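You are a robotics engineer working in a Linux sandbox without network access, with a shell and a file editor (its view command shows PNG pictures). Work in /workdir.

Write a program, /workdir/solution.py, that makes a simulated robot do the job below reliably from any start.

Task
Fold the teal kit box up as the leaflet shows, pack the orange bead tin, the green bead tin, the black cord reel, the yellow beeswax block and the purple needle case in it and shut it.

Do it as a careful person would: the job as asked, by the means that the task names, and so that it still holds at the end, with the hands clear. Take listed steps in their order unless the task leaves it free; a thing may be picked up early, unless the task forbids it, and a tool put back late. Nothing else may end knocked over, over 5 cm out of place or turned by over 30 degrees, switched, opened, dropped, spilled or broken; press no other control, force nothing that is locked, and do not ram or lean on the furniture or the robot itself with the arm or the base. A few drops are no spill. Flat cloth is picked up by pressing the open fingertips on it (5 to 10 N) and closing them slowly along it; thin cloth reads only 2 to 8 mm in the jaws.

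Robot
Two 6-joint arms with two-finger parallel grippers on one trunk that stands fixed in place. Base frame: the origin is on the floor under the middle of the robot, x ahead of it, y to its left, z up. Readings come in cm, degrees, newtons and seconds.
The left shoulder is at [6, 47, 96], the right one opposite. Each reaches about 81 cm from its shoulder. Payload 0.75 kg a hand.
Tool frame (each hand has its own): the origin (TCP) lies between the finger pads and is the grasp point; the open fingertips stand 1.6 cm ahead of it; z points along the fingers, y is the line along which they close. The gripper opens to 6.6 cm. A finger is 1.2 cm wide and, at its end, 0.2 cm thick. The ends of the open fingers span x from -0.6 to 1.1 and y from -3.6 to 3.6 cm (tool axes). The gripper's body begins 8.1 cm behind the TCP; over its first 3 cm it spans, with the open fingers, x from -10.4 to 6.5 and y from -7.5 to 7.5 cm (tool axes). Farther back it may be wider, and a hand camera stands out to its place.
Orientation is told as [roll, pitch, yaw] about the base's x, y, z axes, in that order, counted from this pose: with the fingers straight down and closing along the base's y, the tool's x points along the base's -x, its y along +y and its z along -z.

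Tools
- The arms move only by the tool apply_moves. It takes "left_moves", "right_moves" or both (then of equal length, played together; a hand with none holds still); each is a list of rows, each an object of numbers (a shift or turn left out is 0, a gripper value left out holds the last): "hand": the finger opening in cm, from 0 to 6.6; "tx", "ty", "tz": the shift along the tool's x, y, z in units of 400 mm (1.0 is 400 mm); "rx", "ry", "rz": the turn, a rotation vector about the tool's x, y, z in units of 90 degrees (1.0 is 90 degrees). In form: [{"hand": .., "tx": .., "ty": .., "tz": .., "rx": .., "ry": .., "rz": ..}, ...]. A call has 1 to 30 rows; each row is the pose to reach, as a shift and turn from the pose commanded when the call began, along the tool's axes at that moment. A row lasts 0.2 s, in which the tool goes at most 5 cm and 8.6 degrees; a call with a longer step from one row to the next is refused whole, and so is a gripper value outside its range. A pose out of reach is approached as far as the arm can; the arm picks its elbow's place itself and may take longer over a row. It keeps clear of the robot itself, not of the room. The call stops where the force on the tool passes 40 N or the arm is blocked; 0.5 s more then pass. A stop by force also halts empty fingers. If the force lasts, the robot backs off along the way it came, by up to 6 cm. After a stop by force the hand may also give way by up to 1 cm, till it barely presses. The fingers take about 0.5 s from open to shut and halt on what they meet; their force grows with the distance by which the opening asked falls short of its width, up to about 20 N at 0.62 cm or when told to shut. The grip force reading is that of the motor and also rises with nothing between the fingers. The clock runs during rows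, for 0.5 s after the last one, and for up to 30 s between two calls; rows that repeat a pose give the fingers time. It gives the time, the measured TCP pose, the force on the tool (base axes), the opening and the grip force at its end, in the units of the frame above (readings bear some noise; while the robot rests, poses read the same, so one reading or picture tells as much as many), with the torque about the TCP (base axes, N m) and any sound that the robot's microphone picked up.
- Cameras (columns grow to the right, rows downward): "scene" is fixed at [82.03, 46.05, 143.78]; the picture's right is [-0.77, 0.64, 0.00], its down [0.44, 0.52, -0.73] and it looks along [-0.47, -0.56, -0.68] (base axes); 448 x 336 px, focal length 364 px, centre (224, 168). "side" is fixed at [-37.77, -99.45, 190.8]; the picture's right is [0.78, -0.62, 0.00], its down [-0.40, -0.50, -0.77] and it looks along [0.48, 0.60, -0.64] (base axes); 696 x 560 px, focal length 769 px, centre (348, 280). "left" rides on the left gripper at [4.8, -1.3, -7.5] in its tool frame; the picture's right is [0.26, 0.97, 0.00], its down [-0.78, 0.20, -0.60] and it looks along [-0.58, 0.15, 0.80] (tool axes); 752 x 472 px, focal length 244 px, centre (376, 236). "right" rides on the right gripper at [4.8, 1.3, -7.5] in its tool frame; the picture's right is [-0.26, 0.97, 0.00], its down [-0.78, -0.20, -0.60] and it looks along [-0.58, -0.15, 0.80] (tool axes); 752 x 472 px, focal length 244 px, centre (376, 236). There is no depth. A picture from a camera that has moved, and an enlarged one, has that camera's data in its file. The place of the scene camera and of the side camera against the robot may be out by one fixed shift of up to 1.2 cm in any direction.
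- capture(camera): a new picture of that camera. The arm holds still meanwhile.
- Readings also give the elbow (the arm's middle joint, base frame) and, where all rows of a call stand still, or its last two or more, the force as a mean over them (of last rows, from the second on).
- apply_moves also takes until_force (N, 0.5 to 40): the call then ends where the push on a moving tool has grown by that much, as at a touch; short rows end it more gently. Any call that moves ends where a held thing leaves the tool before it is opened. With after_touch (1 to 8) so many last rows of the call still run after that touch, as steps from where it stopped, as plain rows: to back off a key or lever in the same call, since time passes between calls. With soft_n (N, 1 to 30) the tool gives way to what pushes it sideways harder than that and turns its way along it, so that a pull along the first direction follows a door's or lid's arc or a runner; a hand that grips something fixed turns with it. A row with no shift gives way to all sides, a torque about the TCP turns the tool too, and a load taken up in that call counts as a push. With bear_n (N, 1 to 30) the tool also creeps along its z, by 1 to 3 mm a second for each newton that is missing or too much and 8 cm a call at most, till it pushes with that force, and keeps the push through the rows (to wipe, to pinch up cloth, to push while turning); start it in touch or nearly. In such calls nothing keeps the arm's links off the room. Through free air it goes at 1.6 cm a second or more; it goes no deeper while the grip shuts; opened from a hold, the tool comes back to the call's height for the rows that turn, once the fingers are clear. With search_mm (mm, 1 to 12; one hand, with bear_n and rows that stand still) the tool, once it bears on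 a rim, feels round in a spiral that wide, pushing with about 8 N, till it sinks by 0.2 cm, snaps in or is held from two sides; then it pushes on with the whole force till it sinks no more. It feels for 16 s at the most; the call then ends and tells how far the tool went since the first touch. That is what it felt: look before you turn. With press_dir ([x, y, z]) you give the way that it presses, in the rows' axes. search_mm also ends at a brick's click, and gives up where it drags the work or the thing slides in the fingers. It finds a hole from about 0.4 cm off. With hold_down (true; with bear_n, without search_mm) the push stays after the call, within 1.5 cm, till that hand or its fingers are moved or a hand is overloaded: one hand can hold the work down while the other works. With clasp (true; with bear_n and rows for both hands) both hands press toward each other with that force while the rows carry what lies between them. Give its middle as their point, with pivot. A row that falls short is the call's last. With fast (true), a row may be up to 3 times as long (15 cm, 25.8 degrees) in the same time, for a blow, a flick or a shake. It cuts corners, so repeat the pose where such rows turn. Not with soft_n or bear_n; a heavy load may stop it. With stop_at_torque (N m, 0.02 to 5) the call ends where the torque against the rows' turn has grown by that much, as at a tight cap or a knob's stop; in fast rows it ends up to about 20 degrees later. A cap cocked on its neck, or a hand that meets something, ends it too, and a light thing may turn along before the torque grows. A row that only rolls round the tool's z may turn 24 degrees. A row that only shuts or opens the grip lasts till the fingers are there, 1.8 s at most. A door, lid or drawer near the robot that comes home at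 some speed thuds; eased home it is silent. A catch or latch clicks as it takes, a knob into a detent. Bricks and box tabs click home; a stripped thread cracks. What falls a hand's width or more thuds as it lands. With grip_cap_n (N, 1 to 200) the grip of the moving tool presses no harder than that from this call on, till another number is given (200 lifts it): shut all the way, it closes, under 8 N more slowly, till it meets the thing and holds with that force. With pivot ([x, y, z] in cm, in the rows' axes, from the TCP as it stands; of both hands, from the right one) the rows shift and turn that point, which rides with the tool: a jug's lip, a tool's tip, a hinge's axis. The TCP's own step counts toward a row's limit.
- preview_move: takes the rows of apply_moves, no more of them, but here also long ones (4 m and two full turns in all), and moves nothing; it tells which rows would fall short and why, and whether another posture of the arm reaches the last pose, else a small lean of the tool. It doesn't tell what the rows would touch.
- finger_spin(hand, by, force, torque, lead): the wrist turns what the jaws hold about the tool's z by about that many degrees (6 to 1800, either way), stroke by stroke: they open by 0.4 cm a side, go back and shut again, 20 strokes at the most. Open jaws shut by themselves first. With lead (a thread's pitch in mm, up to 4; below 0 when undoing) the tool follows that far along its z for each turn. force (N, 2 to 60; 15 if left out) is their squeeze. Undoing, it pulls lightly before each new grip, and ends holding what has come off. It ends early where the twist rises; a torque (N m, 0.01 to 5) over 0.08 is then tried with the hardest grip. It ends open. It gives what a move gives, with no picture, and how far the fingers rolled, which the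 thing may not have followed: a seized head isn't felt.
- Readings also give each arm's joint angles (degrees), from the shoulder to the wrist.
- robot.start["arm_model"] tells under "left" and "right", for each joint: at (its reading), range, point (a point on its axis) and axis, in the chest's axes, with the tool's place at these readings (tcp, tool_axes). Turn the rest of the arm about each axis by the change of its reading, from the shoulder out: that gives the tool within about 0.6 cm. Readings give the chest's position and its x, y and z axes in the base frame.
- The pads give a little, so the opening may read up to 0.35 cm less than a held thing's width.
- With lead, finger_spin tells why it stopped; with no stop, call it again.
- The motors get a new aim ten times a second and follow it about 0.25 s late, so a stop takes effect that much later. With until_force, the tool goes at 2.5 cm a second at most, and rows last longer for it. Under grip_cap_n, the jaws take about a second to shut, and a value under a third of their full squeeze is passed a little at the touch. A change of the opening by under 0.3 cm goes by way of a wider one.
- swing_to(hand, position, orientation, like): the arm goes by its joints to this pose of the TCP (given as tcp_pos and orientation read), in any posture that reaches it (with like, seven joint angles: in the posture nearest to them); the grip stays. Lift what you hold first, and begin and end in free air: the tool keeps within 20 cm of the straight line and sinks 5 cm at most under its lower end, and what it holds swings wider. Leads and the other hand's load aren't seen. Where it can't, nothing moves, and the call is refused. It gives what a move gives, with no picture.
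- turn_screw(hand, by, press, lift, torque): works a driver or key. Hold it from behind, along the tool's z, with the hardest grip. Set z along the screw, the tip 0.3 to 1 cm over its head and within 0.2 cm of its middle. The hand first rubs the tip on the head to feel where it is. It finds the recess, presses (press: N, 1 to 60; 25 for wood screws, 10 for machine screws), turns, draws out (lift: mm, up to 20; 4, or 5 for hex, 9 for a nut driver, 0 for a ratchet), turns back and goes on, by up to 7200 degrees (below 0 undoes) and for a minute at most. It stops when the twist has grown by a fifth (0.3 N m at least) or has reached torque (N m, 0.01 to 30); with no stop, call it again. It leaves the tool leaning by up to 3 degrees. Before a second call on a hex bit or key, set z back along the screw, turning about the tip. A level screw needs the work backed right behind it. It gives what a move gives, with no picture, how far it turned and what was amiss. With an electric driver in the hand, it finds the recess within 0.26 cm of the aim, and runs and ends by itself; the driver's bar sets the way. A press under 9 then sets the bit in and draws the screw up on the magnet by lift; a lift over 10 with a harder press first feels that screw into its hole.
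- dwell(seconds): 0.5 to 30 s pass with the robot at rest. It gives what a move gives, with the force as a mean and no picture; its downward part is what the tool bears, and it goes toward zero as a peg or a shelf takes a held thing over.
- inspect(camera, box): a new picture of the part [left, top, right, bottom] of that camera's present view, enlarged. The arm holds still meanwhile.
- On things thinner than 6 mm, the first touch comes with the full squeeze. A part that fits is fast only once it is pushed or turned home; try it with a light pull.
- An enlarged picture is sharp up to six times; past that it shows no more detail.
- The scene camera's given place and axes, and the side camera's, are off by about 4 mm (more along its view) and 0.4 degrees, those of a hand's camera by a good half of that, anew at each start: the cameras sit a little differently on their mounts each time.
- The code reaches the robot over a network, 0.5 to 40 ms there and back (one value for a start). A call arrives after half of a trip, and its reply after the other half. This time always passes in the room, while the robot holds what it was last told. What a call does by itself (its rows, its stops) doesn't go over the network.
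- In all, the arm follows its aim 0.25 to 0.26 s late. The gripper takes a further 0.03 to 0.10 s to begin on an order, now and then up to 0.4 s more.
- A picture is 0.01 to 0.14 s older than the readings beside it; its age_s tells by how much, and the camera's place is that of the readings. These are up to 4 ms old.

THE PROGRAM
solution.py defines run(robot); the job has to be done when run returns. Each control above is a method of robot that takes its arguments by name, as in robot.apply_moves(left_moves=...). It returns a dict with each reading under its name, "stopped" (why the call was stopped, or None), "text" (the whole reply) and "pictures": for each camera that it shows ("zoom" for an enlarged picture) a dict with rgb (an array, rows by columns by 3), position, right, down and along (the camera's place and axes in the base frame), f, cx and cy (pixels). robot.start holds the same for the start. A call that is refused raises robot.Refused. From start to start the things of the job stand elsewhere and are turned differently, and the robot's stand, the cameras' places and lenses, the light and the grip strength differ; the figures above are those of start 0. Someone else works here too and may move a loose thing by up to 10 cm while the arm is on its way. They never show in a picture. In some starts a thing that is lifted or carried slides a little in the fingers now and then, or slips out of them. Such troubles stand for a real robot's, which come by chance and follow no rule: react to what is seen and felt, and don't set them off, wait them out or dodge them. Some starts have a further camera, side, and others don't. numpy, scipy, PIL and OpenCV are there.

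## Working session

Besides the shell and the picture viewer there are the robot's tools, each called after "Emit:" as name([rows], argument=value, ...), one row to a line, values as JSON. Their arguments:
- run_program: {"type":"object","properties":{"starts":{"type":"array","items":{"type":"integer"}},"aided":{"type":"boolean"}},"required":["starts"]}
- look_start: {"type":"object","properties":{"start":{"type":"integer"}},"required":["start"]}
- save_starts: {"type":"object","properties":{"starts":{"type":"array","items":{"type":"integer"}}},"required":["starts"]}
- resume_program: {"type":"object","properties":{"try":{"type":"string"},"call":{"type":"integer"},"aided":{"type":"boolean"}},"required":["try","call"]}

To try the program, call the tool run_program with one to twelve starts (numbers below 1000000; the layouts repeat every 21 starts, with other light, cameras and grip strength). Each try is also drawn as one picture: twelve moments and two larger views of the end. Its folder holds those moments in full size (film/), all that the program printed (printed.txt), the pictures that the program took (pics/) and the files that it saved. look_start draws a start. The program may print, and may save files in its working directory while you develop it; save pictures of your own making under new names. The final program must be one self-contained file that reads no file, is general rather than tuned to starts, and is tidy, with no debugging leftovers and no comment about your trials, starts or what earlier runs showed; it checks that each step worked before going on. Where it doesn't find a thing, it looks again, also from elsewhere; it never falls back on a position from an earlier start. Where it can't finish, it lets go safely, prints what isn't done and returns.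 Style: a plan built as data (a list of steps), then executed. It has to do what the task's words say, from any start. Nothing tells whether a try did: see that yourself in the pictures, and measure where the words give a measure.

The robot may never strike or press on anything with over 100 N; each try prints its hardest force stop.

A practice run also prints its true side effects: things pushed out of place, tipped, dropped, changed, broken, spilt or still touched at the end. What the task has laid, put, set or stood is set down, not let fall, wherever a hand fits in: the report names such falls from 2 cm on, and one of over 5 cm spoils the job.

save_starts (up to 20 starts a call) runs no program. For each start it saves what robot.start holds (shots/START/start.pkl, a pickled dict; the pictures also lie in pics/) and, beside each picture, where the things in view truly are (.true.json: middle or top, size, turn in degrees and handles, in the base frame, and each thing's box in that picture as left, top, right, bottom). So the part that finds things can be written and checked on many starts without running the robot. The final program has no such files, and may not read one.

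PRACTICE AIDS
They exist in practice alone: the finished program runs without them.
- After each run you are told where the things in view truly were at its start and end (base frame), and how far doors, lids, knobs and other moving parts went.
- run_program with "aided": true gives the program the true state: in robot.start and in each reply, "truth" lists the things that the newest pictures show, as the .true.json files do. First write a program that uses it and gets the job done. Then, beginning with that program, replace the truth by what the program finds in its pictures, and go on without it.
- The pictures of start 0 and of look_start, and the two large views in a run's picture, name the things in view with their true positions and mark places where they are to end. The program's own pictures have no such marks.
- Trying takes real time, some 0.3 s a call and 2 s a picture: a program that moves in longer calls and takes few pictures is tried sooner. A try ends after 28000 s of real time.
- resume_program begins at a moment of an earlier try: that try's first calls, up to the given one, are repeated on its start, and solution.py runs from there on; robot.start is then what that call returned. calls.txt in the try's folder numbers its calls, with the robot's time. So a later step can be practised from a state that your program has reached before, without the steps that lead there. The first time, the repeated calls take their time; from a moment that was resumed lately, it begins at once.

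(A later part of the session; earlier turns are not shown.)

```bash
cd /workdir; cat dev/p2.py
```

```text
import re
VERB=[]
def blockpts(xs,ys,zs): return [(x,y,z) for x in xs for y in ys for z in zs]
BODY=np.array(blockpts((-2.7,1.9),(-7.6,0,7.6),(-7.1,-9.9))+blockpts((4,6.6),(-3.3,3.3),(-6.8,-9.3))+blockpts((-11.9,-8),(-2.7,2.7),(-9.2,-13.6))+blockpts((-4.3,2.5),(-3,3),(-14,-18,-23)))
QLO=np.radians([-170,-100,5,-172,-102,-172]); QHI=np.radians([170,67,175,172,123,172])
def margin(h,poses):
    m=9.; q0=None; why=''
    for P,R,tv,*_ in poses:
        p=P-R@tv; q=ik(h,p,R,q0)
        if q is None: return -99,'reach'
        if q0 is not None and abs(q-q0).max()>2.5: return -50,'wrap'
        q0=q; X=p+BODY@R.T
        c={'joint':np.degrees(min((q-QLO).min(),(QHI-q).min()))/5,'reach':59-np.linalg.norm(p-R[:,2]*HAND-shoulder(h)),'platform':np.maximum(X[:,0]-20.5,X[:,2]-83.5).min(),'leaflet':np.maximum(65+(X[:,2]-74)*.3-X[:,0],X[:,1]-22).min(),'mat':np.maximum(np.maximum(38-X[:,0],37-X[:,1]),X[:,2]-83).min()}
        k=min(c,key=c.get)
        if c[k]<m: m,why=c[k],k
    return m,why
def flip(H,fn):
    out=[]
    for s in (1,-1): H.s=s; out.append((*margin(H.h,fn()),s))
    m,why,H.s=max(out); print('flip',[(round(a,1),w) for a,w,_ in out])
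    if m<-2: raise RuntimeError('no room')
def resync(b,h): b.cmd[h]=b.pose(h); b.qd[h]=b.qm(h); b.des[h]=b.true(h); b.dir[h]*=0; b.F[h]=np.zeros(3)
def bear(b,h,wps,n,hold=0,chunk=10,goon=False,**k):
    out=[(P-R@tv,R,g) for P,R,tv,_,g in wps]; out+=[out[-1]]*hold
    while out:
        p0,Ra=b.des[h]; pc,Rc=b.cmd[h]; off=pc-p0; D=Rc@Ra.T
        ps,out=out[:chunk],out[chunk:]
        rows=b.rows(h,[(p+off,D@R,g) for p,R,g in ps])
        r=b.note(b.r.apply_moves(**{h+'_moves':rows},bear_n=n,press_dir=f1(Rc.T@-UP,3),hold_down=True,**k),'bear')
        b.cmd[h]=(ps[-1][0]+off,D@ps[-1][1]); b.des[h]=ps[-1][:2]
        if VERB: VERB[0]()
        if r['stopped']:
            print('STOPPED',r['stopped'][:70]); resync(b,h); m=re.search(r'row (\d+)',r['stopped'])
            if not(goon and m and 'held' in r['stopped']): break
            i=int(m[1])-1; b.des[h]=ps[max(0,i-1)][:2]; out=ps[max(i,1):]+out
    return r
def rel(b,h,wps,**k):
    p0,Ra=b.des[h]; pc,Rc=b.cmd[h]; off=pc-p0; D=Rc@Ra.T
    r=b.play(h,[(P-R@tv+off,D@R,g) for P,R,tv,_,g in wps],**k); P,R,tv=wps[-1][:3]; b.des[h]=(P-R@tv,R)
    if r['stopped']: resync(b,h)
    return r
def edge(L,th): t=np.radians(th); return np.array([L*np.cos(t)+.14*np.sin(t),.14+L*np.sin(t)-.14*np.cos(t)])
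def tips(H):
    b,h=H.b,H.h; p,R=b.true(h); w=H.w(); M=np.array([H.u,UP])
    return M@(p+R@[0,H.s*w/2,TIP]-H.O),M@(p+R@[0,-H.s*w/2,TIP]-H.O)
def grip(H): return H.b.last[H.h+'_gripper_force']
def logged(b,H,names,f):
    log=[]; VERB[:]=[lambda:log.append('%s(w%.2f g%.0f)'%('/'.join('%.0f'%now(b,n) for n in names),H.w(),grip(H)))]
    r=f(); VERB[:]=[]; print(names[0],*log); return r
def leave(b,h,wide=6.6,up=8,slow=False):
    p,R=b.des[h]; w=b.last[h+'_gripper_width']; z=np.zeros(3)
    rel(b,h,[(p+UP*t*2,R,z,0,w+(wide-w)*t) for t in(.25,.5,.75,1)]+[(p+UP*(2+(up-2)*t),R,z,0,wide) for t in(.33,.67,1)])
def crack(b,h,O,u,L,names,tops=(17,30),N=26,G=15,Y=.3,w=6.3,dwell=0,over=0):
    c,B=frame(b); H=Hinge(b,h,c+B@O,B@u); t0=-4.5; L=edge(L,sum(now(b,n) for n in names))[0]; x=L+.5
    flip(H,lambda:[H.A(x-w,z,t,w) for z in(0,8) for t in (-4,15,max(tops))])
    goto(b,h,H.Bf(x+over,8,t0,w)); b.drive(h,[H.Bf(x+over,5,t0,w,g=w),H.Bf(x,1.,t0,w)]); b.drive(h,[H.Bf(x,.15,t0,w)],hold=1,step=.4)
    bear(b,h,[H.Bf(x,0,t0,w)],2,hold=2)
    for k in range(4):
        d=tips(H)[1][0]-(L-.1)
        if d<.1: break
        d=min(d+.7,1.4) if k==0 else .5
        bear(b,h,[H.Bf(x-d*t,0,t0,w) for t in(.3,.6,1)],2,hold=2); x-=d
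    f=-2.3; a=x-w; H.st('slid')
    bear(b,h,[H.Bf(x,0,t,w) for t in (-3.7,-3,-2.6)]+[H.A(a,.3,f,w)],10,hold=1)
    bear(b,h,[H.A(a,.3,f,w)],N,hold=3)
    for n,top in enumerate(tops):
        order=H.w()-(G/33 if n==0 else .62)
        for k in range(4):
            bear(b,h,[H.A(a,.3,f,w,g=order)],N,hold=2); H.st('tight')
            if grip(H)>G-4: break
            order-=max(.31,(G-grip(H))/33); f+=.3
        w=H.w()
        r=logged(b,H,names,lambda:bear(b,h,[H.A(a,zA(t),t,w-.6*(max(t,0)/32)**2) for t in np.arange(f+1.5,top+.1,1.5)],N,hold=1,chunk=7))
        if n+1==len(tops) or r['stopped']: break
        f=-1.8; wo=min(6.6,w+.3); bear(b,h,[H.A(a,zA(t),t,wo,g=wo) for t in np.linspace(top,f,int(top/5)+2)],N,hold=1,goon=True); H.st('back')
    if dwell: b.note(b.r.dwell(seconds=dwell),'dwell'); H.st('dwelt')
    leave(b,h); H.st('up')
def roll(b,h,O,u,L,names,top=140,dwell=0,th0=48):
    c,B=frame(b); H=Hinge(b,h,c+B@O,B@u); e=edge(L,sum(now(b,n) for n in names)); f=th0-90; w=3.4
    zb=max(.35,e[1]-1.9); x=e[0]-(e[1]-zb)/np.tan(np.radians(th0-5))-.2
    flip(H,lambda:[H.Bf(x+3,6,f,w),H.Bf(e[0]+1,0,f,w)]+[held(H,t,2.5,0) for t in(48,70,90,115,top)])
    goto(b,h,H.Bf(x+3,6,f,w)); b.drive(h,[H.Bf(e[0]+1.2,1.2+zb,f,w,g=w)]); b.drive(h,[H.Bf(e[0]+.6,zb,f,w),H.Bf(x,zb,f,w)],hold=1,step=.4); H.st('scoop')
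    s=max(2.2,min(L-1.1,x+.1)); b.drive(h,[H.Bf(x,zb,f,w,g=0)],hold=2); H.st('grip')
    if H.w()>.1:
        b.drive(h,[held(H,th0,s,0),held(H,top,s,0)],hold=1,ang=6); H.st('over')
        if dwell: b.note(b.r.dwell(seconds=dwell),'dwell')
        b.drive(h,[held(H,88,s,0),held(H,88,s,0,3),held(H,88,9,0)],ang=7); H.st('free')
    else: b.drive(h,[H.Bf(x+3,6,f,w,g=w)])
def carry(b,h,sx,c1,yaw1):
    c,B=frame(b); H=Hinge(b,h,c+B@[sx*8.65,0,0],B@[sx,0,0]); B1=rv([0,0,yaw1]); H1=Hinge(b,h,np.array([*c1,74.])+B1@[sx*8.65,0,0],B1@[sx,0,0])
    H.s=H1.s=min((1,-1),key=lambda s:max(abs(ik(h,K.O+UP*4,toolR(-UP,-K.u*s))[5]) for K in (H,H1)))
    goto(b,h,held(H,90,9,0)); b.drive(h,[held(H,84,7,0,4),held(H,84,2.8,0)],hold=1); b.drive(h,[held(H,84,2.8,0,0)],hold=2); H.st('grip')
    b.drive(h,[held(H,90,3,0),held(H1,90,3,0)],hold=2,ang=7); b.drive(h,[held(H1,88,2.8,0,3),held(H1,88,2.8,0),held(H1,88,9,0)]); H1.st('carried'); b.cap(h)
def ear(b,h,sx,sy,N=14,A=(2.0,-3.0),dwell=0):
    name=('left' if sx<0 else 'right')+(' front' if sy<0 else ' back')+' ear'
    c,B=frame(b); O=c+B@[sx*8.65,sy*6.1,0]; I=B@[-sx,0,0]; Fw=B@[0,sy,0]; A=np.array(A); PA=O+I*A[0]+Fw*A[1]
    path=np.array([(-2.1,2.1),(-1.1,2.75),(.3,3.2),(1.9,2.9),(3.2,1.3),(3.6,-.6),(3.2,-1.9),A+(.55,.3)])
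    t=np.r_[0,np.cumsum(np.linalg.norm(np.diff(path,axis=0),axis=1))]; tt=np.linspace(0,t[-1],200); Bs=np.c_[np.interp(tt,t,path[:,0]),np.interp(tt,t,path[:,1])]-A
    ws=np.minimum(6.6,np.linalg.norm(Bs,axis=1)); an=np.unwrap(np.arctan2(Bs[:,1],Bs[:,0])); keep=[0]
    lean=np.interp(range(200),[0,50,170,199],[-18,-18,12,12]); phi=np.interp(range(200),[0,120,199],[9,10,3])
    for i in range(200):
        if np.hypot(np.degrees(an[i]-an[keep[-1]]),lean[i]-lean[keep[-1]])>5 or abs(ws[i]-ws[keep[-1]])>.45 or i==199: keep.append(i)
    def pose(i,s,z=.3,g=None):
        u=I*np.cos(an[i])+Fw*np.sin(an[i]); lat=I*np.sin(an[i])-Fw*np.cos(an[i])
        R=rv(np.cross(u,UP)*phi[i])@rv(np.cross(UP,lat)*lean[i])@toolR(-UP,-u*s); return (PA+UP*(z+.6*abs(np.sin(np.radians(lean[i])))),R,np.array([0,s*ws[i]/2,TIP]),None,g)
    def cost(s):
        q=np.array([ik(h,PA+UP*2,pose(i,s)[1])[5] for i in keep]); return np.abs(np.unwrap(q)).max()
    H=Hinge(b,h,O,I); flip(H,lambda:[pose(i,H.s) for i in keep]); s=H.s
    goto(b,h,pose(0,s,8)); b.drive(h,[pose(0,s,6,6.6),pose(0,s,1.5),pose(0,s)],hold=1); bear(b,h,[pose(0,s)],N,hold=3); H.st('down')
    g=6.6; rows=[]
    for i in keep[1:]:
        if abs(ws[i]-g)>.3: g=ws[i]
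        rows.append(pose(i,s,.3,g))
    logged(b,H,[name,name.split()[0]+' side'],lambda:bear(b,h,rows,N,hold=2,goon=True,chunk=6))
    if dwell: b.note(b.r.dwell(seconds=dwell),'dwell')
    back=[i for i in keep if ws[i]>3.6][-1]
    rel(b,h,[pose(i,s,.3+2.5*(k+1)/len(keep[keep.index(back):]),ws[i]) for k,i in enumerate(keep[keep.index(back):][::-1])]+[pose(back,s,z) for z in(4.5,7,9)]); H.st('up')

def run(robot):
    b=Bot2(robot,DQ9); b.F={h:np.zeros(3) for h in SIDE}; b.cap('side'); frame(b); b.cap('scene'); frame(b); b.cap('left')
    try: main(b,'left')
    finally: b.save()
def view(b,P=None,rad=15,cam='scene'):
    if cam not in b.r.start['pictures']: b.r.start['pictures'][cam]=b.cap(cam)['pictures'][cam]
    b.zoom(cam,frame(b)[0] if P is None else P,rad)

def lever(b,h,O,u,a,path,names,N=18,dwell=0,f0=-3):
    """A pinned at a; path: (tilt, opening) pairs"""
    c,B=frame(b); H=Hinge(b,h,c+B@O,B@u); w=6.6
    flip(H,lambda:[H.A(a,9,f0,w),H.A(a,0,f0,w)]+[H.A(a,.3,*p) for p in path])
    goto(b,h,H.A(a,10,f0,w)); b.drive(h,[H.A(a,1.5,f0,w,g=w)]); b.drive(h,[H.A(a,.5,f0,w)],hold=1,step=.5); bear(b,h,[H.A(a,.3,f0,w)],N,hold=3); H.st('down')
    rows=[]; g=w; p0=np.array([f0,w])
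    for p in path:
        n=int(max(abs(p[0]-p0[0])/2.5,abs(p[1]-p0[1])/.16,1))
        for t in np.arange(1,n+1)/n:
            f,o=p0+(p-p0)*t
            if abs(o-g)>.305: g=o
            rows.append(H.A(a,zA(f),f,o,g=g))
        p0=np.array(p)
    logged(b,H,names,lambda:bear(b,h,rows,N,hold=1,chunk=4,goon=True)); H.st('end')
    if dwell: b.note(b.r.dwell(seconds=dwell),'dwell')
    f=path[-1][0]; bear(b,h,[H.A(a,zA(t),t,o,g=o) for t,o in zip(np.linspace(f,f*.4,6),np.linspace(g+.4,6.6,6))],N,goon=True)
    leave(b,h,up=10); H.st('up')
def outer(chain,th):
    """outer corner of the free edge, and the last panel's direction"""
    p=np.array([0,.14]); t=0
    for L,share in chain: t+=np.radians(th*share); d=np.array([np.cos(t),np.sin(t)]); p=p+L*d
    return p+.14*np.array([d[1],-d[0]]),d
def strokepath(chain,a,rest,goal,cap=40,squeeze=.25,inset=1.2):
    A=np.array([a,.35]); E,_=outer(chain,rest); f=-2.; v=E-A; d0=v@[np.sin(np.radians(2)),1]; out=[]
    for th in np.arange(rest,goal+1,2.):
        E,d=outer(chain,th); v=E-A
        if th<cap+85:
            f=min(cap,np.degrees(np.arctan2(v[1],v[0])-np.arcsin(min(1,d0/np.linalg.norm(v))))) if f<cap else cap
            t=np.radians(f); w=v@[np.cos(t),np.sin(t)]-.087*(v@[-np.sin(t),np.cos(t)])
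        else:
            v=E-d*inset-A; f=np.clip(np.degrees(np.arctan2(v[1],v[0])),5,cap); t=np.radians(f); n=np.array([d[1],-d[0]]); w=((E-A)@n)/(n@[np.cos(t),np.sin(t)])
        out.append((f,max(0,w-squeeze)))
    return out
def stroke(b,h,O,u,chain,names,goal,amax=9,N=22,dwell=0,cap=40,rest=None,**k):
    if rest is None: rest=sum(now(b,n) for n in names)-2
    a=max(outer(chain,rest)[0][0]-6.35,-amax); path=strokepath(chain,a,rest,goal,cap,**k)
    c,B=frame(b); H=Hinge(b,h,c+B@O,B@u); w=6.6; f0=-2
    flip(H,lambda:[H.A(a,9,f0,w),H.A(a,0,f0,w)]+[H.A(a,.3,*p) for p in path[::4]])
    goto(b,h,H.A(a,10,f0,w)); b.drive(h,[H.A(a,1.5,f0,w,g=w)]); b.drive(h,[H.A(a,.5,f0,w)],hold=1,step=.5); bear(b,h,[H.A(a,.3,f0,w)],N,hold=4); H.st('down a=%.1f'%a)
    g=w; rows=[]; p0=(f0,w)
    for f,o in path:
        n=int(np.ceil(max(abs(f-p0[0])/2.5,abs(o-p0[1])/.2,.1)))
        for t in np.arange(1,n+1)/n:
            ff,oo=p0[0]+(f-p0[0])*t,p0[1]+(o-p0[1])*t
            if g-oo>.15: g=max(0,min(g-.31,oo))
            rows.append(H.A(a,zA(ff),ff,oo+.2,g=g))
        p0=(f,o)
    logged(b,H,names,lambda:bear(b,h,rows,N,hold=2,chunk=6,goon=True)); H.st('end')
    if dwell: b.note(b.r.dwell(seconds=dwell),'dwell')
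    o=np.linspace(g+.5,6.6,int((6.6-g)/.5)+3); bear(b,h,[H.A(a,zA(t),t,x,g=min(x,6.6)) for t,x in zip(np.linspace(f,min(f,12),len(o)),o)],N,goon=True,chunk=30)
    leave(b,h,up=10); H.st('up')
TOP=[(.65,.7),(4.15,.3)]
def strokepath(chain,a,rest,goal,cap=42,squeeze=.25,inset=1.2):
    A=np.array([a,.35]); E,_=outer(chain,rest); v=E-A; d0=v@[np.sin(np.radians(2)),1]; out=[]
    for th in np.arange(rest,goal+1,2.):
        E,d=outer(chain,th); v=E-A; f=np.degrees(np.arctan2(v[1],v[0])-np.arcsin(min(1,d0/np.linalg.norm(v))))
        f=min(cap,max(f,np.interp(th,[rest,115],[-2,cap])))
        if th>115: f=np.clip(np.degrees(np.arctan2(*(v-d*inset)[::-1])),5,cap)
        t=np.radians(f); e=np.array([np.cos(t),np.sin(t)]); n=np.array([d[1],-d[0]]); w=v@e-.087*(v@[-e[1],e[0]])
        if th>f+70: w=max(w,(v@n)/(n@e))
        out.append((f,max(0,w-squeeze)))
    return out
def pinch(b,h,O,u,chain,names,top=140,dwell=0,th0=None,deep=2.2):
    rest=sum(now(b,n) for n in names); c,B=frame(b); H=Hinge(b,h,c+B@O,B@u); e,_=outer(chain,rest)
    th0=th0 or min(90,max(68,rest+35)); f=th0-90; w=4.; t0=np.radians(th0)
    zb=max(.3,e[1]-deep*np.sin(t0)); d=(e[1]-zb)/np.sin(t0); x=e[0]-(e[1]-zb)/np.tan(t0-np.radians(5))-.2
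    def at(th,lag,g=None):
        E,_=outer(chain,th-lag); t=np.radians(th); P=E-d*np.array([np.cos(t),np.sin(t)])+[0,.2]
        return H.Bf(P[0],P[1],th-90,.3+d*np.tan(np.radians(lag)),g=g)
    flip(H,lambda:[H.Bf(x+2,8,f,w),H.Bf(e[0]+1,0,f,w)]+[at(t,0) for t in np.linspace(th0,top,5)])
    goto(b,h,H.Bf(e[0]+2,e[1]+6,f,w)); b.drive(h,[H.Bf(e[0]+1,1.2+zb,f,w,g=w)]); b.drive(h,[H.Bf(e[0]+.6,zb,f,w),H.Bf(x,zb,f,w)],hold=1,step=.4); H.st('scoop d=%.1f'%d)
    wc=.3+d*np.tan(np.radians(th0-rest)); b.drive(h,[H.Bf(x,zb,f,(w+wc)/2,g=(w+wc)/2),H.Bf(x,zb,f,wc,g=wc),H.Bf(x,zb+.2,f,wc,g=0)],hold=1); H.st('grip')
    lag=lambda:min(th0-rest,np.degrees(np.arctan(max(0,H.w()-.3)/d)))
    for th in np.linspace(th0,top,4):
        if H.w()<.1: break
        b.drive(h,[at(th,lag()*.7)],ang=6); H.st('%.0f'%th)
    if dwell: b.note(b.r.dwell(seconds=dwell),'dwell')
    end=max(th0,.58*top); t=np.radians(end); p=at(end,0); b.drive(h,[p,at(end,0,3.5),(p[0]+(H.u*np.cos(t)+UP*np.sin(t))*5+UP*2,*p[1:])],ang=7); H.st('free')
def defl(b,h,P,R,tv,F):
    q=ik(h,P-R@tv,R,b.qd[h]); _,_,O,Z=chain(h,q); tau=np.array([Z[j]@np.cross(P-O[j],F) for j in range(6)])/100
    return fk(h,q-b.dq[h]-sag(h,q)+tau/KJ)
def defl2(b,h,P,R,tv,F,F1):
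    p,Q=defl(b,h,P,R,tv,F); p1,Q1=defl(b,h,P,R,tv,F1)
    return p+UP*((p1+Q1@tv)[2]-(p+Q@tv)[2]),Q
def bear(b,h,wps,n,hold=0,chunk=10,goon=False,pull=np.zeros(3),**k):
    out=list(wps)+[wps[-1]]*hold; F1=-UP*n+pull
    while out:
        p0,Ra=b.des[h]; pc,Rc=b.cmd[h]; tv0=getattr(b,'tv',out[0][2]); F0=b.F[h]
        pd,Rd=defl2(b,h,p0+Ra@tv0,Ra,tv0,F0,F1); off=pc-pd; D=Rc@Rd.T
        ps,out=out[:chunk],out[chunk:]; qs=[]
        for i,(P,R,tv,_,g) in enumerate(ps):
            F=F0+(F1-F0)*min(1,(i+1)/min(3,len(ps))); p,Rq=defl2(b,h,P,R,tv,F,F1); qs.append((p+off,D@Rq,g))
        opt=dict(bear_n=n,press_dir=f1(Rc.T@-UP,3),hold_down=True) if n else {}
        r=b.note(b.r.apply_moves(**{h+'_moves':b.rows(h,qs)},**opt,**k),'bear')
        b.cmd[h]=qs[-1][:2]; b.des[h]=(P-R@tv,R); b.tv=tv; b.F[h]=F1; b.qd[h]=ik(h,*b.des[h],b.qd[h])
        if VERB: VERB[0]()
        if r['stopped']:
            print('STOPPED',r['stopped'][:70]); resync(b,h); m=re.search(r'row (\d+)',r['stopped'])
            if not(goon and m and 'held' in r['stopped']): break
            i=int(m[1])-1; P,R,tv=ps[max(0,i-1)][:3]; b.des[h]=(P-R@tv,R); out=ps[max(i,1):]+out
    return r
def leave(b,h,wide=6.6,up=8,slow=False):
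    p,R=b.des[h]; w=b.last[h+'_gripper_width']; tv=b.tv; p=p+R@tv
    bear(b,h,[(p+UP*t*2,R,tv,0,w+(wide-w)*t) for t in(.25,.5,.75,1)]+[(p+UP*(2+(up-2)*t),R,tv,0,wide) for t in(.33,.67,1)],0)
def stroke(b,h,O,u,chain,names,goal,amax=9,N=22,dwell=0,cap=40,rest=None,over=0,pull=3,**k):
    if rest is None: rest=sum(now(b,n) for n in names)-2
    a=max(outer(chain,rest)[0][0]-6.35,-amax); path=strokepath(chain,a,rest,goal,cap,**k)
    c,B=frame(b); H=Hinge(b,h,c+B@O,B@u); w=6.6; f0=-2; pull=-H.u*pull
    flip(H,lambda:[H.A(a,9,f0,w),H.A(a,0,f0,w)]+[H.A(a,.3,*p) for p in path[::4]])
    goto(b,h,H.A(a+over,10,f0,w)); b.drive(h,[H.A(a+over,5,f0,w,g=w),H.A(a,1.5,f0,w)]); b.drive(h,[H.A(a,.5,f0,w)],hold=1,step=.5); bear(b,h,[H.A(a,.3,f0,w)],N,hold=4); H.st('down a=%.1f'%a)
    g=w; log=[]; i=0
    while i<len(path):
        am=tips(H)[0][0]; real=strokepath(chain,am,rest,goal,cap,**k); rows=[]
        for j in range(i,min(len(path),i+5)):
            f=path[j][0]; o=np.interp(f,*np.array(real).T) if f<min(cap,real[-1][0])-.1 else real[j][1]
            if g-o>.15: g=max(0,min(g-.31,o))
            rows.append(H.A(a,zA(f),f,o+.2,g=g))
        i+=5; r=bear(b,h,rows,N,goon=True,pull=pull); log.append('%s(a%.2f w%.2f/%.2f g%.0f)'%('/'.join('%.0f'%now(b,n) for n in names),tips(H)[0][0],H.w(),g,grip(H)))
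    print(*log); H.st('end')
    if dwell: b.note(b.r.dwell(seconds=dwell),'dwell')
    o=np.linspace(g+.5,6.6,int((6.6-g)/.5)+4); bear(b,h,[H.A(a,zA(t),t,x,g=min(x,6.6)) for t,x in zip(np.linspace(f,min(f,12),len(o)),o)],N,goon=True,chunk=30)
    leave(b,h,up=10); H.st('up')
def wallpt(a1,a2,a3,r,off=.14):
    t=np.radians(np.cumsum([a1,a2,a3])); D=np.c_[np.cos(t),np.sin(t)]
    return np.array([0,.14])+np.array([4.3,.65,r])@D+off*np.array([D[2,1],-D[2,0]])
def rollover(b,h,top=140,r=2.7,F=8,drag=1.):
    c,B=frame(b); H=Hinge(b,h,c+B@[0,-6.4,0],B@[0,-1,0]); A0=np.array([now(b,n) for n in('front wall','wall top','inner wall')]); th=A0.sum()
    A1=A0+(top-th)*np.array([.35,.55,.1]); A2=A0+(174-th)*np.array([.42,.5,.08]); f=th-90; Z=np.array([0,0,TIP])
    mid=lambda A,r,g=None,F=0:(H.P(*wallpt(*A,r,0)),H.R(A.sum()-90),Z,-UP*F,g)
    flip(H,lambda:[mid(A0,9),mid(A0,r),mid(A1,r),H.A(0,1.5,0,1)])
    goto(b,h,mid(A0,9)); b.drive(h,[mid(A0,7,3.5),mid(A0,r)],hold=1); b.drive(h,[mid(A0,r,0)],hold=2); H.st('grip')
    b.drive(h,[mid(A1,r,F=2)],hold=1); H.st('turned'); P=wallpt(*A1,r); P2=wallpt(*A2,r)-[drag*.6,0]; f=top-90
    b.drive(h,[H.Bf(*P,f,.6,4,.6),H.Bf(*P,f-4,1.4,5,1.4),H.Bf(*(P*.8+P2*.2),f-12,2.4,5,2.4),H.Bf(*(P*.6+P2*.4),f-22,2.8,6,2.8)]); H.st('opened')
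    b.drive(h,[H.Bf(*P2,3,2.8,F)],hold=1); H.st('level')
    b.drive(h,[H.Bf(*P2,3,w,F,w) for w in(2.1,1.4,.7,0)],hold=1); H.st('shut')
    b.drive(h,[H.A(*P2,5,w,F,w) for w in np.arange(.6,4.9,.6)],hold=1); H.st('swapped')
    for a3,w in((20,4.2),(35,3.5),(50,2.9),(65,2.1),(80,1.3)):
        P=wallpt(90,90,a3,r)-[drag,0]; b.drive(h,[H.A(*P,0,w,F*np.cos(np.radians(a3))+2,w)],hold=1,step=.5); H.st('down%d'%a3)
    b.drive(h,[H.A(*(wallpt(90,90,90,r)-[drag,0]),0,.9,2,0)],hold=3); H.st('squeeze'); print(b.last['text'][-300:])
    b.drive(h,[H.A(*(wallpt(90,90,90,r)-[drag,0]),0,.9,0,4)],hold=1); b.drive(h,[H.A(-1.8,10,0,.9)]); H.st('up')
def rollover(b,h,top=143,r=2.3,F=8,drag=1.5):
    c,B=frame(b); H=Hinge(b,h,c+B@[0,-6.4,0],B@[0,-1,0]); A0=np.array([now(b,n) for n in('front wall','wall top','inner wall')]); th=A0.sum()
    A1=A0+(top-th)*np.array([.3,.6,.1]); A2=np.array([84,86,10]); Z=np.array([0,0,TIP])
    mid=lambda A,r,g=None,F=0:(H.P(*wallpt(*A,r,0)),H.R(A.sum()-90),Z,-UP*F,g)
    flip(H,lambda:[mid(A0,9),mid(A0,r),mid(A1,r),H.A(0,1.5,0,1)])
    goto(b,h,mid(A0,9)); b.drive(h,[mid(A0,7,3.5),mid(A0,r)],hold=1); b.drive(h,[mid(A0,r,0)],hold=2); H.st('grip')
    b.drive(h,[mid(A1,r,F=2)],hold=1); H.st('turned'); P=wallpt(*A1,r); P2=wallpt(*A2,r)-[drag,0]; f=top-90
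    L=lambda t:P+(P2-P)*[t,t*t]
    b.drive(h,[H.Bf(*L(.1),f,.6,3,.6),H.Bf(*L(.2),f-4,1.4,4,1.4),H.Bf(*L(.35),f-12,2.4,4,2.4),H.Bf(*L(.5),f-22,2.8,5,2.8)]); H.st('opened')
    b.drive(h,[H.Bf(*L(.75),10,2.8,6)]); H.st('more')
    b.drive(h,[H.Bf(*P2,-12,2.8,F)],hold=1); H.st('level')
    b.drive(h,[H.Bf(*P2,-12,w,F,w) for w in(2.1,1.4,.7,0)],hold=1); H.st('shut')
    b.drive(h,[H.A(*P2,30,0,F)]); H.st('rolled'); b.drive(h,[H.A(*P2,30,w,F,w) for w in np.arange(.4,5.3,.6)],hold=1); H.st('swapped')
    for a3,w in((20,4.6),(35,3.9),(50,3.1),(65,2.2),(80,1.3)):
        P=wallpt(90,90,a3,r)-[drag,0]; b.drive(h,[H.A(*P,10 if a3==20 else 0,w,F*np.cos(np.radians(a3))+1,w)],hold=1,step=.5); H.st('down%d'%a3)
    b.drive(h,[H.A(*(wallpt(90,90,90,r)-[drag,0]),0,.9,2,0)],hold=3); H.st('squeeze')
    b.drive(h,[H.A(*(wallpt(90,90,90,r)-[drag,0]),0,.9,0,4)],hold=1); b.drive(h,[H.A(-1.8,10,0,.9)]); H.st('up')
def carry(b,h,at,u,path):
    c,B=frame(b); Hs=[Hinge(b,h,c+B@at,B@u,flip=False)]+[Hinge(b,h,np.array([x,y,74.])+rv([0,0,yaw])@at,rv([0,0,yaw])@u,flip=False) for x,y,yaw in path]
    def poses(s):
        for K in Hs: K.s=s
        return [held(K,90,3,0) for K in Hs]
    s=max((1,-1),key=lambda s:margin(h,poses(s))[0]); print('carry',margin(h,poses(s))); H,H1=Hs[0],Hs[-1]
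    goto(b,h,held(H,90,9,0)); b.drive(h,[held(H,90,7,0,3),held(H,90,2.8,0)],hold=1); b.drive(h,[held(H,90,2.8,0,0)],hold=2); H.st('grip')
    b.drive(h,poses(s),hold=2,ang=7); b.drive(h,[held(H1,90,2.8,0,3),held(H1,90,2.8,0),held(H1,90,9,0)]); H1.st('carried'); b.cap(h); print(angs(b.last))
bear0=bear
def bear(b,h,wps,n,**k):
    out=[]; p0,Ra=b.des[h]
    for P,R,tv,F,g in wps:
        P0=p0+Ra@tv; w=Rot.from_matrix(Ra.T@R).as_rotvec(); m=int(max(1,np.ceil(np.degrees(np.linalg.norm(w))/6.5),np.ceil(np.linalg.norm(P-P0)/3.2)))
        out+=[(P0+(P-P0)*i/m,Ra@Rot.from_rotvec(w*i/m).as_matrix(),tv,F,g) for i in range(1,m+1)]; p0,Ra=P-R@tv,R
    return bear0(b,h,out,n,**k)
def pin(b,lean=22,F=12):
    c,B=frame(b); h='right'; Z=np.array([0,0,TIP]); z=B@[0,np.sin(np.radians(lean)),-np.cos(np.radians(lean))]
    R=max((toolR(z,B@[s,0,0]) for s in(1,-1)),key=lambda R:R[2,0]); P=c+B@[-8.65,-2.7,2.4]
    print('pin',margin(h,[(P-z*9,R,Z),(P,R,Z)]),f1(np.degrees(ik(h,P-R@Z,R)),0))
    goto(b,h,(P-z*7+UP*3,R,Z)); b.drive(h,[(P-z*5,R,Z,None,3),(P,R,Z,None,3)],hold=1); b.drive(h,[(P,R,Z,None,0)],hold=2); b.drive(h,[(P,R,Z,-UP*F,0)],hold=1)
    print('pinned',b.last['right_gripper_width'],b.last['right_contact_force'],angs(b.last)); b.pinned=(P,R,Z,z)
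def unpin(b):
    P,R,Z,z=b.pinned; h='right'
    b.drive(h,[(P,R,Z,None,0),(P,R,Z,None,1.4),(P,R,Z,None,1.4),(P-z*4,R,Z,None,None),(P-z*5-z*[1,1,0]*30,R,Z,None,None)]); print('unpinned',angs(b.last))
def lidtip(phi,r=9.5):
    t=np.radians(phi)
    if phi<=90: return np.array([16.2*np.cos(t)-.3*np.sin(np.radians(90-phi))+.14,16.2*np.sin(t)-2.2])
    t-=np.pi/2; return np.array([-r*np.sin(t)+.14*np.cos(t),4.5+r*np.cos(t)+.14*np.sin(t)])
def ear2(b,h,sx,sy,N=14,A=(1.7,-4.0),dwell=15):
    name=('left' if sx<0 else 'right')+(' front' if sy<0 else ' back')+' ear'
    c,B=frame(b); O=c+B@[sx*8.65,sy*6.1,0]; I=B@[-sx,0,0]; Fw=B@[0,sy,0]; A=np.array(A); PA=O+I*A[0]+Fw*A[1]
    path=np.array([(3.3,2.2),(3.7,.6),(3.7,-1),(3.2,-2.6),A+(.5,.25)])
    t=np.r_[0,np.cumsum(np.linalg.norm(np.diff(path,axis=0),axis=1))]; tt=np.linspace(0,t[-1],200); Bs=np.c_[np.interp(tt,t,path[:,0]),np.interp(tt,t,path[:,1])]-A
    ws=np.minimum(6.6,np.linalg.norm(Bs,axis=1)); an=np.unwrap(np.arctan2(Bs[:,1],Bs[:,0])); keep=[0]
    lean=np.interp(range(200),[0,199],[12,20]); phi=np.interp(range(200),[0,150,199],[10,8,-4])
    for i in range(200):
        if np.hypot(np.degrees(an[i]-an[keep[-1]]),lean[i]-lean[keep[-1]])>5 or abs(ws[i]-ws[keep[-1]])>.45 or i==199: keep.append(i)
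    def pose(i,s,z=.3,g=None):
        u=I*np.cos(an[i])+Fw*np.sin(an[i]); lat=I*np.sin(an[i])-Fw*np.cos(an[i])
        R=rv(np.cross(u,UP)*phi[i])@rv(np.cross(UP,lat)*lean[i])@toolR(-UP,-u*s); return (PA+UP*(z+.6*abs(np.sin(np.radians(lean[i])))),R,np.array([0,s*ws[i]/2,TIP]),None,g)
    H=Hinge(b,h,O,I); flip(H,lambda:[pose(i,H.s) for i in keep]); s=H.s
    goto(b,h,pose(0,s,8)); b.drive(h,[pose(0,s,6,6.6),pose(0,s,1.5),pose(0,s)],hold=1); bear(b,h,[pose(0,s)],N,hold=3); H.st('down')
    g=6.6; rows=[]
    for i in keep[1:]:
        if abs(ws[i]-g)>.3: g=ws[i]
        rows.append(pose(i,s,.3,g))
    logged(b,H,[name,name.split()[0]+' side'],lambda:bear(b,h,rows,N,hold=2,goon=True,chunk=6))
    if dwell: b.note(b.r.dwell(seconds=dwell),'dwell')
    bear(b,h,[pose(i,s,.3,ws[i]) for i in keep[::-1]],N,goon=True,chunk=30); leave(b,h); H.st('up'); b.cap(h)
def hold(b,lean=42,F=16,x=-1.5,w=3.5):
    c,B=frame(b); h='right'; Z=np.array([-.6,0,TIP]); z=B@[0,np.sin(np.radians(lean)),-np.cos(np.radians(lean))]
    R=max((toolR(z,B@[s,0,0]) for s in(1,-1)),key=lambda R:R[2,0]); P=c+B@[x,-5.85,4.6]
    print('hold',margin(h,[(P+UP*4,R,Z),(P,R,Z)]),f1(np.degrees(ik(h,P-R@Z,R)),0))
    goto(b,h,(P-z*3+UP*3,R,Z)); b.drive(h,[(P+UP*1.5,R,Z,None,w)]); b.drive(h,[(P+UP*.3,R,Z,None,w)],step=.4,hold=1); b.drive(h,[(P,R,Z,-UP*F,w)],hold=2)
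    b.pinned=(P,R,Z,z); held_at(b)
def held_at(b):
    c,B=frame(b); p,R=b.true('right'); print('  right tip',f1(B.T@(p+R@b.pinned[2]-c)),b.last['right_contact_force'],angs(b.last))
def unhold(b):
    P,R,Z,z=b.pinned; h='right'
    b.drive(h,[(P+UP*.6,R,Z,None,None),(P+UP*1.5-z*[1,1,0]*8,R,Z,None,None),(P+UP*4-z*[1,1,0]*22,R,Z,None,None)]); print('unpinned',angs(b.last))
def hold(b,lean=42,F=16,at=(-1.5,-5.85,4.6),w=3.5):
    c,B=frame(b); h='right'; Z=np.array([-.6,0,TIP]); z=B@[0,np.sin(np.radians(lean)),-np.cos(np.radians(lean))]
    R=max((toolR(z,B@[s,0,0]) for s in(1,-1)),key=lambda R:R[2,0]); P=c+B@at
    print('hold',margin(h,[(P+UP*4,R,Z),(P,R,Z)]),f1(np.degrees(ik(h,P-R@Z,R)),0))
    goto(b,h,(P-z*3+UP*(7.6-at[2]),R,Z)); b.drive(h,[(P+UP*1.5,R,Z,None,w)]); b.drive(h,[(P+UP*.3,R,Z,None,w)],step=.4,hold=1); b.drive(h,[(P,R,Z,-UP*F,w)],hold=2)
    b.pinned=(P,R,Z,z); held_at(b)
def unhold(b):
    P,R,Z,z=b.pinned; h='right'; up=UP*(78.6-P[2])
    b.drive(h,[(P+UP*.6,R,Z,None,None),(P+UP*.6+up-z*[1,1,0]*up[2],R,Z,None,None),(P+UP*1.5+up-z*[1,1,0]*8,R,Z,None,None),(P+UP*4+up-z*[1,1,0]*22,R,Z,None,None)]); print('unpinned',angs(b.last))
OFF={'left':np.zeros(3),'right':np.zeros(3)}
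def servo(b,h,wps,n=3,tol=.12,**k):
    sh=lambda w:(w[0]+OFF[h],*w[1:])
    b.drive(h,[sh(w) for w in wps],hold=1,**k); w=wps[-1]
    for i in range(n):
        p,R=b.true(h); e=w[0]-(p+R@w[2])
        if np.linalg.norm(e)<tol: break
        OFF[h]=np.clip(OFF[h]+.8*e,-1.5,1.5); b.drive(h,[sh(w)],hold=1)
```

```bash
cd /workdir; for f in e29 e51 e52; do echo "## $f"; cat dev/$f.py; done; echo; cat dev/fit2.py; cat dev/maps.py; ls runs | tail -3; ls shots/9 shots/9/pics; nproc
```

```text
## e29
def main(b,h):
    c,B=frame(b); H=Hinge(b,h,c+B@[0,-6.4,0],B@[0,-1,0]); p,R=b.true(h); H.s=1 if R[:,1]@H.u<0 else -1
    H.st('start'); A,Bt=tips(H); b.tv=np.array([0,0,TIP]); Z=b.tv
    P=H.P(*((A+Bt)/2)); T=lambda f,dz:(P+UP*dz,H.R(f),Z,None,0)
    for f,dz in((-5,.5),(-10,.7),(-16,.8),(-8,.6),(0,.3),(8,.1),(0,.1)):
        bear(b,h,[T(f,dz)],0,hold=1); H.st('%d'%f)
    bear(b,h,[(*T(0,.3)[:4],4)],0,hold=2); leave(b,h,wide=4); H.st('up'); b.cap(h); view(b)
## e51
MUTE[:]='LS RS LF RF FW WT IW LB RB LW RW'.split()
def main(b,h):
    c,B=frame(b); lean=54; Zr=np.array([-.6,0,TIP]); z=B@[0,np.sin(np.radians(lean)),-np.cos(np.radians(lean))]
    R=max((toolR(z,B@[s,0,0]) for s in(1,-1)),key=lambda R:R[2,0]); P=c+B@[5.8,-6.3,4.45]
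    goto(b,'right',(P-z*3+UP*3,R,Zr)); servo(b,'right',[(P+UP*.8,R,Zr,None,3.5)],n=4,tol=.08); b.drive('right',[(P+OFF['right'],R,Zr,-UP*12,3.5)],hold=2); b.pinned=(P,R,Zr,z); held_at(b)
    c,B=frame(b); H=Hinge(b,h,c+B@[-3,6.4,0],B@[0,1,0]); Z=np.array([0,0,TIP]); S=2.2
    d=lambda a:np.array([np.cos(np.radians(a)),np.sin(np.radians(a))]); FL=50
    def flap(phi,th,s,g=None): return (H.P(*(np.array([0,.14])+16.15*d(phi)+s*d(th))),H.R(th-90),Z,None,g)
    def push(phi,dx=0,dz=0):
        t=np.radians(phi); x,zz=lidtip(phi,11.8-S) if phi>90 else (16.25*np.cos(t)-.1,16.2*np.sin(t)-np.interp(phi,[35,75],[4.,S]))
        return H.Bf(x+dx,max(.6,zz)+dz,np.interp(phi,[100,130],[0,-24]),6.4,g=6.4)
    def ridge(lam,fl,s=S,sb=S,back=0):
        K=np.array([back,4.5])+11.8*d(90+lam)
        Bp=K-sb*d(90+lam)+.14*d(lam); A=K+s*d(90+lam+fl)+.14*d(lam+fl); v=Bp-A; w=np.linalg.norm(v)
        return (H.P(*(A+Bp)/2),H.R(np.degrees(np.arctan2(v[1],v[0]))),Z,None,w)
    def st(tag):
        b.cap('side'); A,Bt=tips(H); print(tag,f1(A+[6.4,0],1),f1(Bt+[6.4,0],1),f1((B.T@b.last[h+'_contact_force']),0),H.w(),grip(H),angs(b.last))
    flip(H,lambda:[flap(25,78,8),flap(60,110,1.5),flap(90,138,1.5)]+[push(p) for p in range(40,140,20)])
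    goto(b,h,flap(25,78,9)); b.drive(h,[flap(25,78,6,4),flap(25,78,1.3,4)],hold=1); b.drive(h,[flap(25,78,1.3,0)],hold=2)
    b.drive(h,[flap(p,np.interp(p,[25,92],[78,138]),1.5) for p in np.linspace(25,92,16)],hold=1)
    b.drive(h,[flap(p,np.interp(p,[25,92],[78,138]),1.5) for p in np.linspace(92,48,10)]+[flap(48,99,1.5,4),flap(48,99,1.5,4),flap(48,99,7,4)]); st('free')
    b.drive(h,[push(34,dx=3,dz=12),push(34,dx=2)])
    b.drive(h,[push(p) for p in range(34,131,4)],hold=1); st(130)
    for k in((44,FL),(47,70),(49,90),(51,106,2.1,2.2,.2),(60,108,2.1,2.5,.4),(68,106,2.1,3,.4),(74,104,2.,3.3,.4),(79,98,1.4,3.6,.4)):
        servo(b,h,[ridge(*k)],n=1,tol=.2); st('%d/%d'%k[:2])
    x,zz=tips(H)[1]; w=H.w()+.8
    b.drive(h,[H.Bf(x,zz,5,w,1,w),H.Bf(x,zz-.3,-8,w,1,w)],hold=1); st('opened')
    b.drive(h,[H.Bf(x,5.,-8,w,4),H.Bf(x,4.5,-8,w,9)],hold=2); st('press'); b.note(b.r.dwell(seconds=8),'dwell')
    b.drive(h,[H.Bf(x,4.6,-8,w),H.Bf(x,5.6,-8,w)],hold=2); st('up1'); b.drive(h,[H.Bf(x,17,-5,w)],hold=1); st('up')
    b.drive('right',[(P+UP*2,R,Zr,None,3.5),(P+UP*3-z*5,R,Zr,None,3.5)]); b.note(b.r.dwell(seconds=10),'dwell'); st('later'); b.cap(h)
## e52
MUTE[:]='LS RS LF RF FW WT IW LB RB RW LW'.split()
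def main(b,h):
    c,B=frame(b); H=Hinge(b,h,c+B@[-3,0,0],B@[0,1,0],flip=True)
    def st(tag):
        b.cap('side'); A,Bt=tips(H); T=truth(b.last); print(tag,f1(A,1),f1(Bt,1),f1((B.T@b.last[h+'_contact_force']),0),H.w(),grip(H),f1((B.T@(np.array(T['lid']['centre'])-c))[1:],1),angs(b.last))
    x,z=-1.4,6.9; w=3.6
    for dx,dz,t in((0,-.6,19),(-.1,-1.0,18),(-.4,-1.4,10),(-.7,-1.8,2),(-.9,-2.1,-6)): servo(b,h,[H.Bf(x+dx,z+dz,t,w)],n=1,tol=.25); st('B')
    x-=.9; b.drive(h,[H.Bf(x+OFF[h]@H.u,4.5+OFF[h][2],-6,w,5)],hold=2); st('press')
    b.note(b.r.dwell(seconds=5),'dwell')
    servo(b,h,[H.Bf(x,5.8,-6,w)]); st('up1'); b.drive(h,[H.Bf(x,17,-5,w)],hold=1); st('up')
    p,R=b.true('right'); b.jump('right',p+UP*3-R[:,2]*3,R); b.note(b.r.dwell(seconds=10),'dwell'); st('later'); b.cap(h); b.cap('scene'); print(angs(b.last))

import sys,glob,json,cv2; exec(open('/workdir/dev/lib0.py').read()); exec(open('/workdir/dev/kin.py').read())
sys.path.insert(0,'/workdir/dev'); from rect import load
from scipy.ndimage import map_coordinates,gaussian_filter
from scipy.optimize import least_squares
np.set_printoptions(precision=2,suppress=True,linewidth=160)
half=[(0,-15.5),(3.05,-15.5),(3.25,-15.8),(6.45,-15.8),(6.6,-15.5),(8.15,-15.5),(8.45,-10.8),(8.85,-10.8),(8.95,-11.65),(11.85,-11.65),(12.85,-9.7),(12.85,-6.13),(13.0,-6.13),(13.0,6.2),(12.85,6.2),(12.85,9.25),(11.8,11.2),(8.95,11.2),(8.75,10.85),(8.25,10.85),(8.25,11.45),(9.4,11.9),(10.3,12.95),(11.75,15.35),(11.75,20.65),(8.25,21.95),(8.25,22.7),(7.75,22.7),(6.6,26.15),(0,26.15)]
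def samples(step=.4):
    P=[];N=[]
    for s in(1,-1):
        polys=[half,[(3,-5.95),(3,-5.5),(6.65,-5.5),(6.65,-5.95),(3,-5.95)]]
        for poly in polys:
          for a,b in zip(poly[:-1],poly[1:]):
            a=np.array(a);b=np.array(b);L=np.linalg.norm(b-a)
            if L<.9: continue
            d=(b-a)/L
            for t in np.linspace(.3,L-.3,max(1,int(L/step))):
                q=a+d*t;P.append([s*q[0],q[1],.28]);N.append([s*d[1],-d[0],0])
    return np.array(P),np.array(N)
P0,N0=samples()
def fitcam(c,o,B,dbg=None):
    rgb=c['rgb'].astype(np.float32); T=gaussian_filter(np.clip((rgb[...,1]+rgb[...,2])/2-rgb[...,0],0,None),.6); V=gaussian_filter(rgb[...,0],.6)
    Rc=np.column_stack([c['right'],c['down'],c['along']]); Rc=Rot.from_matrix(Rc).as_matrix(); pc=c['position']
    P=o+P0@B.T; N=N0@B.T; piv=pc+Rc[:,2]*9
    def pose(x): D=Rot.from_rotvec(x[3:]).as_matrix(); return piv+x[:3]+D@(pc-piv),D@Rc
    def pr(x,P):
        p,R=pose(x); d=(P-p)@R; z=np.maximum(d[:,2],1); return np.c_[c['cx']-.5+c['f']*d[:,0]/z,c['cy']-.5+c['f']*d[:,1]/z],d[:,2]
    x=np.zeros(6);H,W=T.shape; lev=np.percentile(T[T>15],50) if (T>15).any() else 1
    for rad in(35,25,16,10,6,4,3):
        uv,z=pr(x,P); n=pr(x,P+N*.05)[0]-uv; t=pr(x,P+np.cross([0,0,1],N)*.05)[0]-uv; t/=np.linalg.norm(t,axis=1)[:,None]+1e-9; n-=t*(n*t).sum(1)[:,None]; n/=np.linalg.norm(n,axis=1)[:,None]+1e-9
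        s=np.arange(-rad-1,rad+1.1,.5); Q=uv[:,None]+n[:,None]*s[None,:,None]
        prof=map_coordinates(T,[Q[...,1],Q[...,0]],order=1,mode='nearest'); g=prof[:,:-4]-prof[:,4:]; k=np.clip(g.argmax(1),1,g.shape[1]-2); i=np.arange(len(k))
        a,b_,c_=g[i,k-1],g[i,k],g[i,k+1]; off=s[2:-2][k]+.5*np.clip(.5*(a-c_)/np.minimum(a-2*b_+c_,-1e-6),-1,1)
        E=uv+n*off[:,None]; O=E+n*9; 
        out=map_coordinates(V,[O[:,1],O[:,0]],order=1,mode='nearest')
        ok=(z>2)&(E[:,0]>3)&(E[:,0]<W-4)&(E[:,1]>3)&(E[:,1]<H-4)&(b_>.35*lev)&((out>90)|(rad<5))
        if ok.sum()<20: return None
        f=lambda x:np.r_[((pr(x,P[ok])[0]-E[ok])*n[ok]).sum(1),x[:3]*.5,x[3:]*5]
        r=least_squares(f,x,loss='cauchy',f_scale=max(.5,rad/6)); x=r.x
    res=f(x)[:-6]; cov=np.linalg.inv(r.jac.T@r.jac)
    if dbg:
        im=np.ascontiguousarray(c['rgb'][:,:,::-1])
        for u in pr(x,P)[0]: cv2.circle(im,tuple(np.round(u).astype(int).tolist()),1,(0,0,255),-1)
        cv2.imwrite(dbg,im)
    return pose(x),(pc,Rc),ok.sum(),np.median(np.abs(res)),np.sqrt(np.diag(cov))
if __name__=='__main__':
  out=[]
  for run in ('006_start9','006_start3'):
    L=pickle.load(open(f'/workdir/runs/{run}/log.pkl','rb')); caps=[l for l in L if l[1]=='cap']
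    fs=[f for f in sorted(glob.glob(f'/workdir/runs/{run}/pics/*.png')) if '000_' not in f]
    for k,(f,l) in enumerate(zip(fs,caps)):
        h=f.split('_')[-1][:-4]; T=truth(l[2])
        if 'teal kit box' not in T: continue
        o,B=boxframe(T)
        ax=[t['axis'] for n,t in T.items() if n in('back wall',)]
        c=load(f); r=fitcam(c,o,B,f'/tmp/d_{run}_{k:02d}.png')
        if r is None: print(k,'none'); continue
        (p,R),(pc,Rc),n,med,sd=r; D=R@Rc.T; rd=L[l[0]-2][2]; tcp=np.array(rd[h+'_tcp_pos']); Rt=rpy2R(rd[h+'_orientation']); tip=tcp+Rt[:,2]*1.6
        dt=p+D@(tip-pc)-tip; w=np.degrees(Rot.from_matrix(D).as_rotvec()); q=qread(h,rd)
        dq=np.linalg.solve(jac(h,q),np.r_[p+D@(tcp-pc)-tcp,np.radians(w)])
        if sd[:3].max()<.08: print(run[-6:],h[0],k,n,round(med,2),'tip',dt,'rot',w,'tool',Rt.T@w,'dq',np.degrees(dq))
        out.append((run,h,q,p,R,pc,Rc,n,med,sd,tcp,Rt))
  pickle.dump(out,open('/tmp/hid.pkl','wb'))
import json,glob,pickle,numpy as np,cv2
half=[(0,-15.5),(8.15,-15.5),(8.45,-10.8),(8.85,-10.8),(8.95,-11.65),(11.85,-11.65),(12.85,-9.7),(12.85,9.25),(11.8,11.2),(8.25,10.85),(8.25,11.45),(9.4,11.9),(11.75,15.35),(11.75,20.65),(8.25,21.95),(7.75,22.7),(6.6,26.15),(0,26.15)]
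poly=np.array(half+[(-x,y) for x,y in half[::-1]])
def things(n):
    T={}
    for f in glob.glob(f'shots/{n}/pics/*.true.json'):
        d=json.load(open(f)); 
        for t in (d if isinstance(d,list) else d['things']): T[t['name']]=t
    return T
if __name__=='__main__':
  S=3; W=330;H=240; out=np.full((H*5,W*4,3),255,np.uint8)
  for n in range(20):
    im=np.full((H,W,3),255,np.uint8); T=things(n)
    P=lambda p:(int((75-p[1])*S),int((82-p[0])*S))
    for x in (20,40,60): cv2.line(im,P((x,75)),P((x,-35)),(220,220,220))
    for y in (-20,0,20,40,60): cv2.line(im,P((2,y)),P((82,y)),(220,220,220))
    for k,t in T.items():
        if k=='teal kit box':
            a=np.radians(t['yaw']);R=np.array([[np.cos(a),-np.sin(a)],[np.sin(a),np.cos(a)]])
            cv2.polylines(im,[np.array([P(R@p+t['centre'][:2]) for p in poly])],True,(128,128,0),1)
            cv2.polylines(im,[np.array([P(R@p+t['centre'][:2]) for p in np.array([(-8.65,-6.4),(8.65,-6.4),(8.65,6.4),(-8.65,6.4)])])],True,(128,128,0),1)
        elif not k.startswith('teal') and 'size' in t and 'centre' in t:
            a=np.radians(t.get('yaw',0));R=np.array([[np.cos(a),-np.sin(a)],[np.sin(a),np.cos(a)]]); s=np.array(t['size'][:2])/2
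            col=(0,0,255) if any(w in k for w in('tin','reel','beeswax','needle case')) else (200,0,0)
            cv2.polylines(im,[np.array([P(R@(s*p)+t['centre'][:2]) for p in [(-1,-1),(1,-1),(1,1),(-1,1)]])],True,col,1)
    cv2.circle(im,P((6,47)),4,(0,0,0),-1); cv2.putText(im,str(n),(5,15),0,.5,(0,0,0)); cv2.rectangle(im,(0,0),(W-1,H-1),(0,0,0))
    out[n//4*H:n//4*H+H,n%4*W:n%4*W+W]=im
    print(n,T['teal kit box']['centre'][:2],T['teal kit box']['yaw'],[k for k in T if not k.startswith('teal') and not any(w in k for w in('bead tin','cord reel','beeswax','needle case'))])
  cv2.imwrite('pics/maps.png',out)
073_start9
074_start9
075_start9
shots/9:
pics
start.pkl

shots/9/pics:
000_left.json
000_left.png
000_left.true.json
000_right.json
000_right.png
000_right.true.json
000_scene.json
000_scene.png
000_scene.true.json
000_side.json
000_side.png
000_side.true.json
2
```

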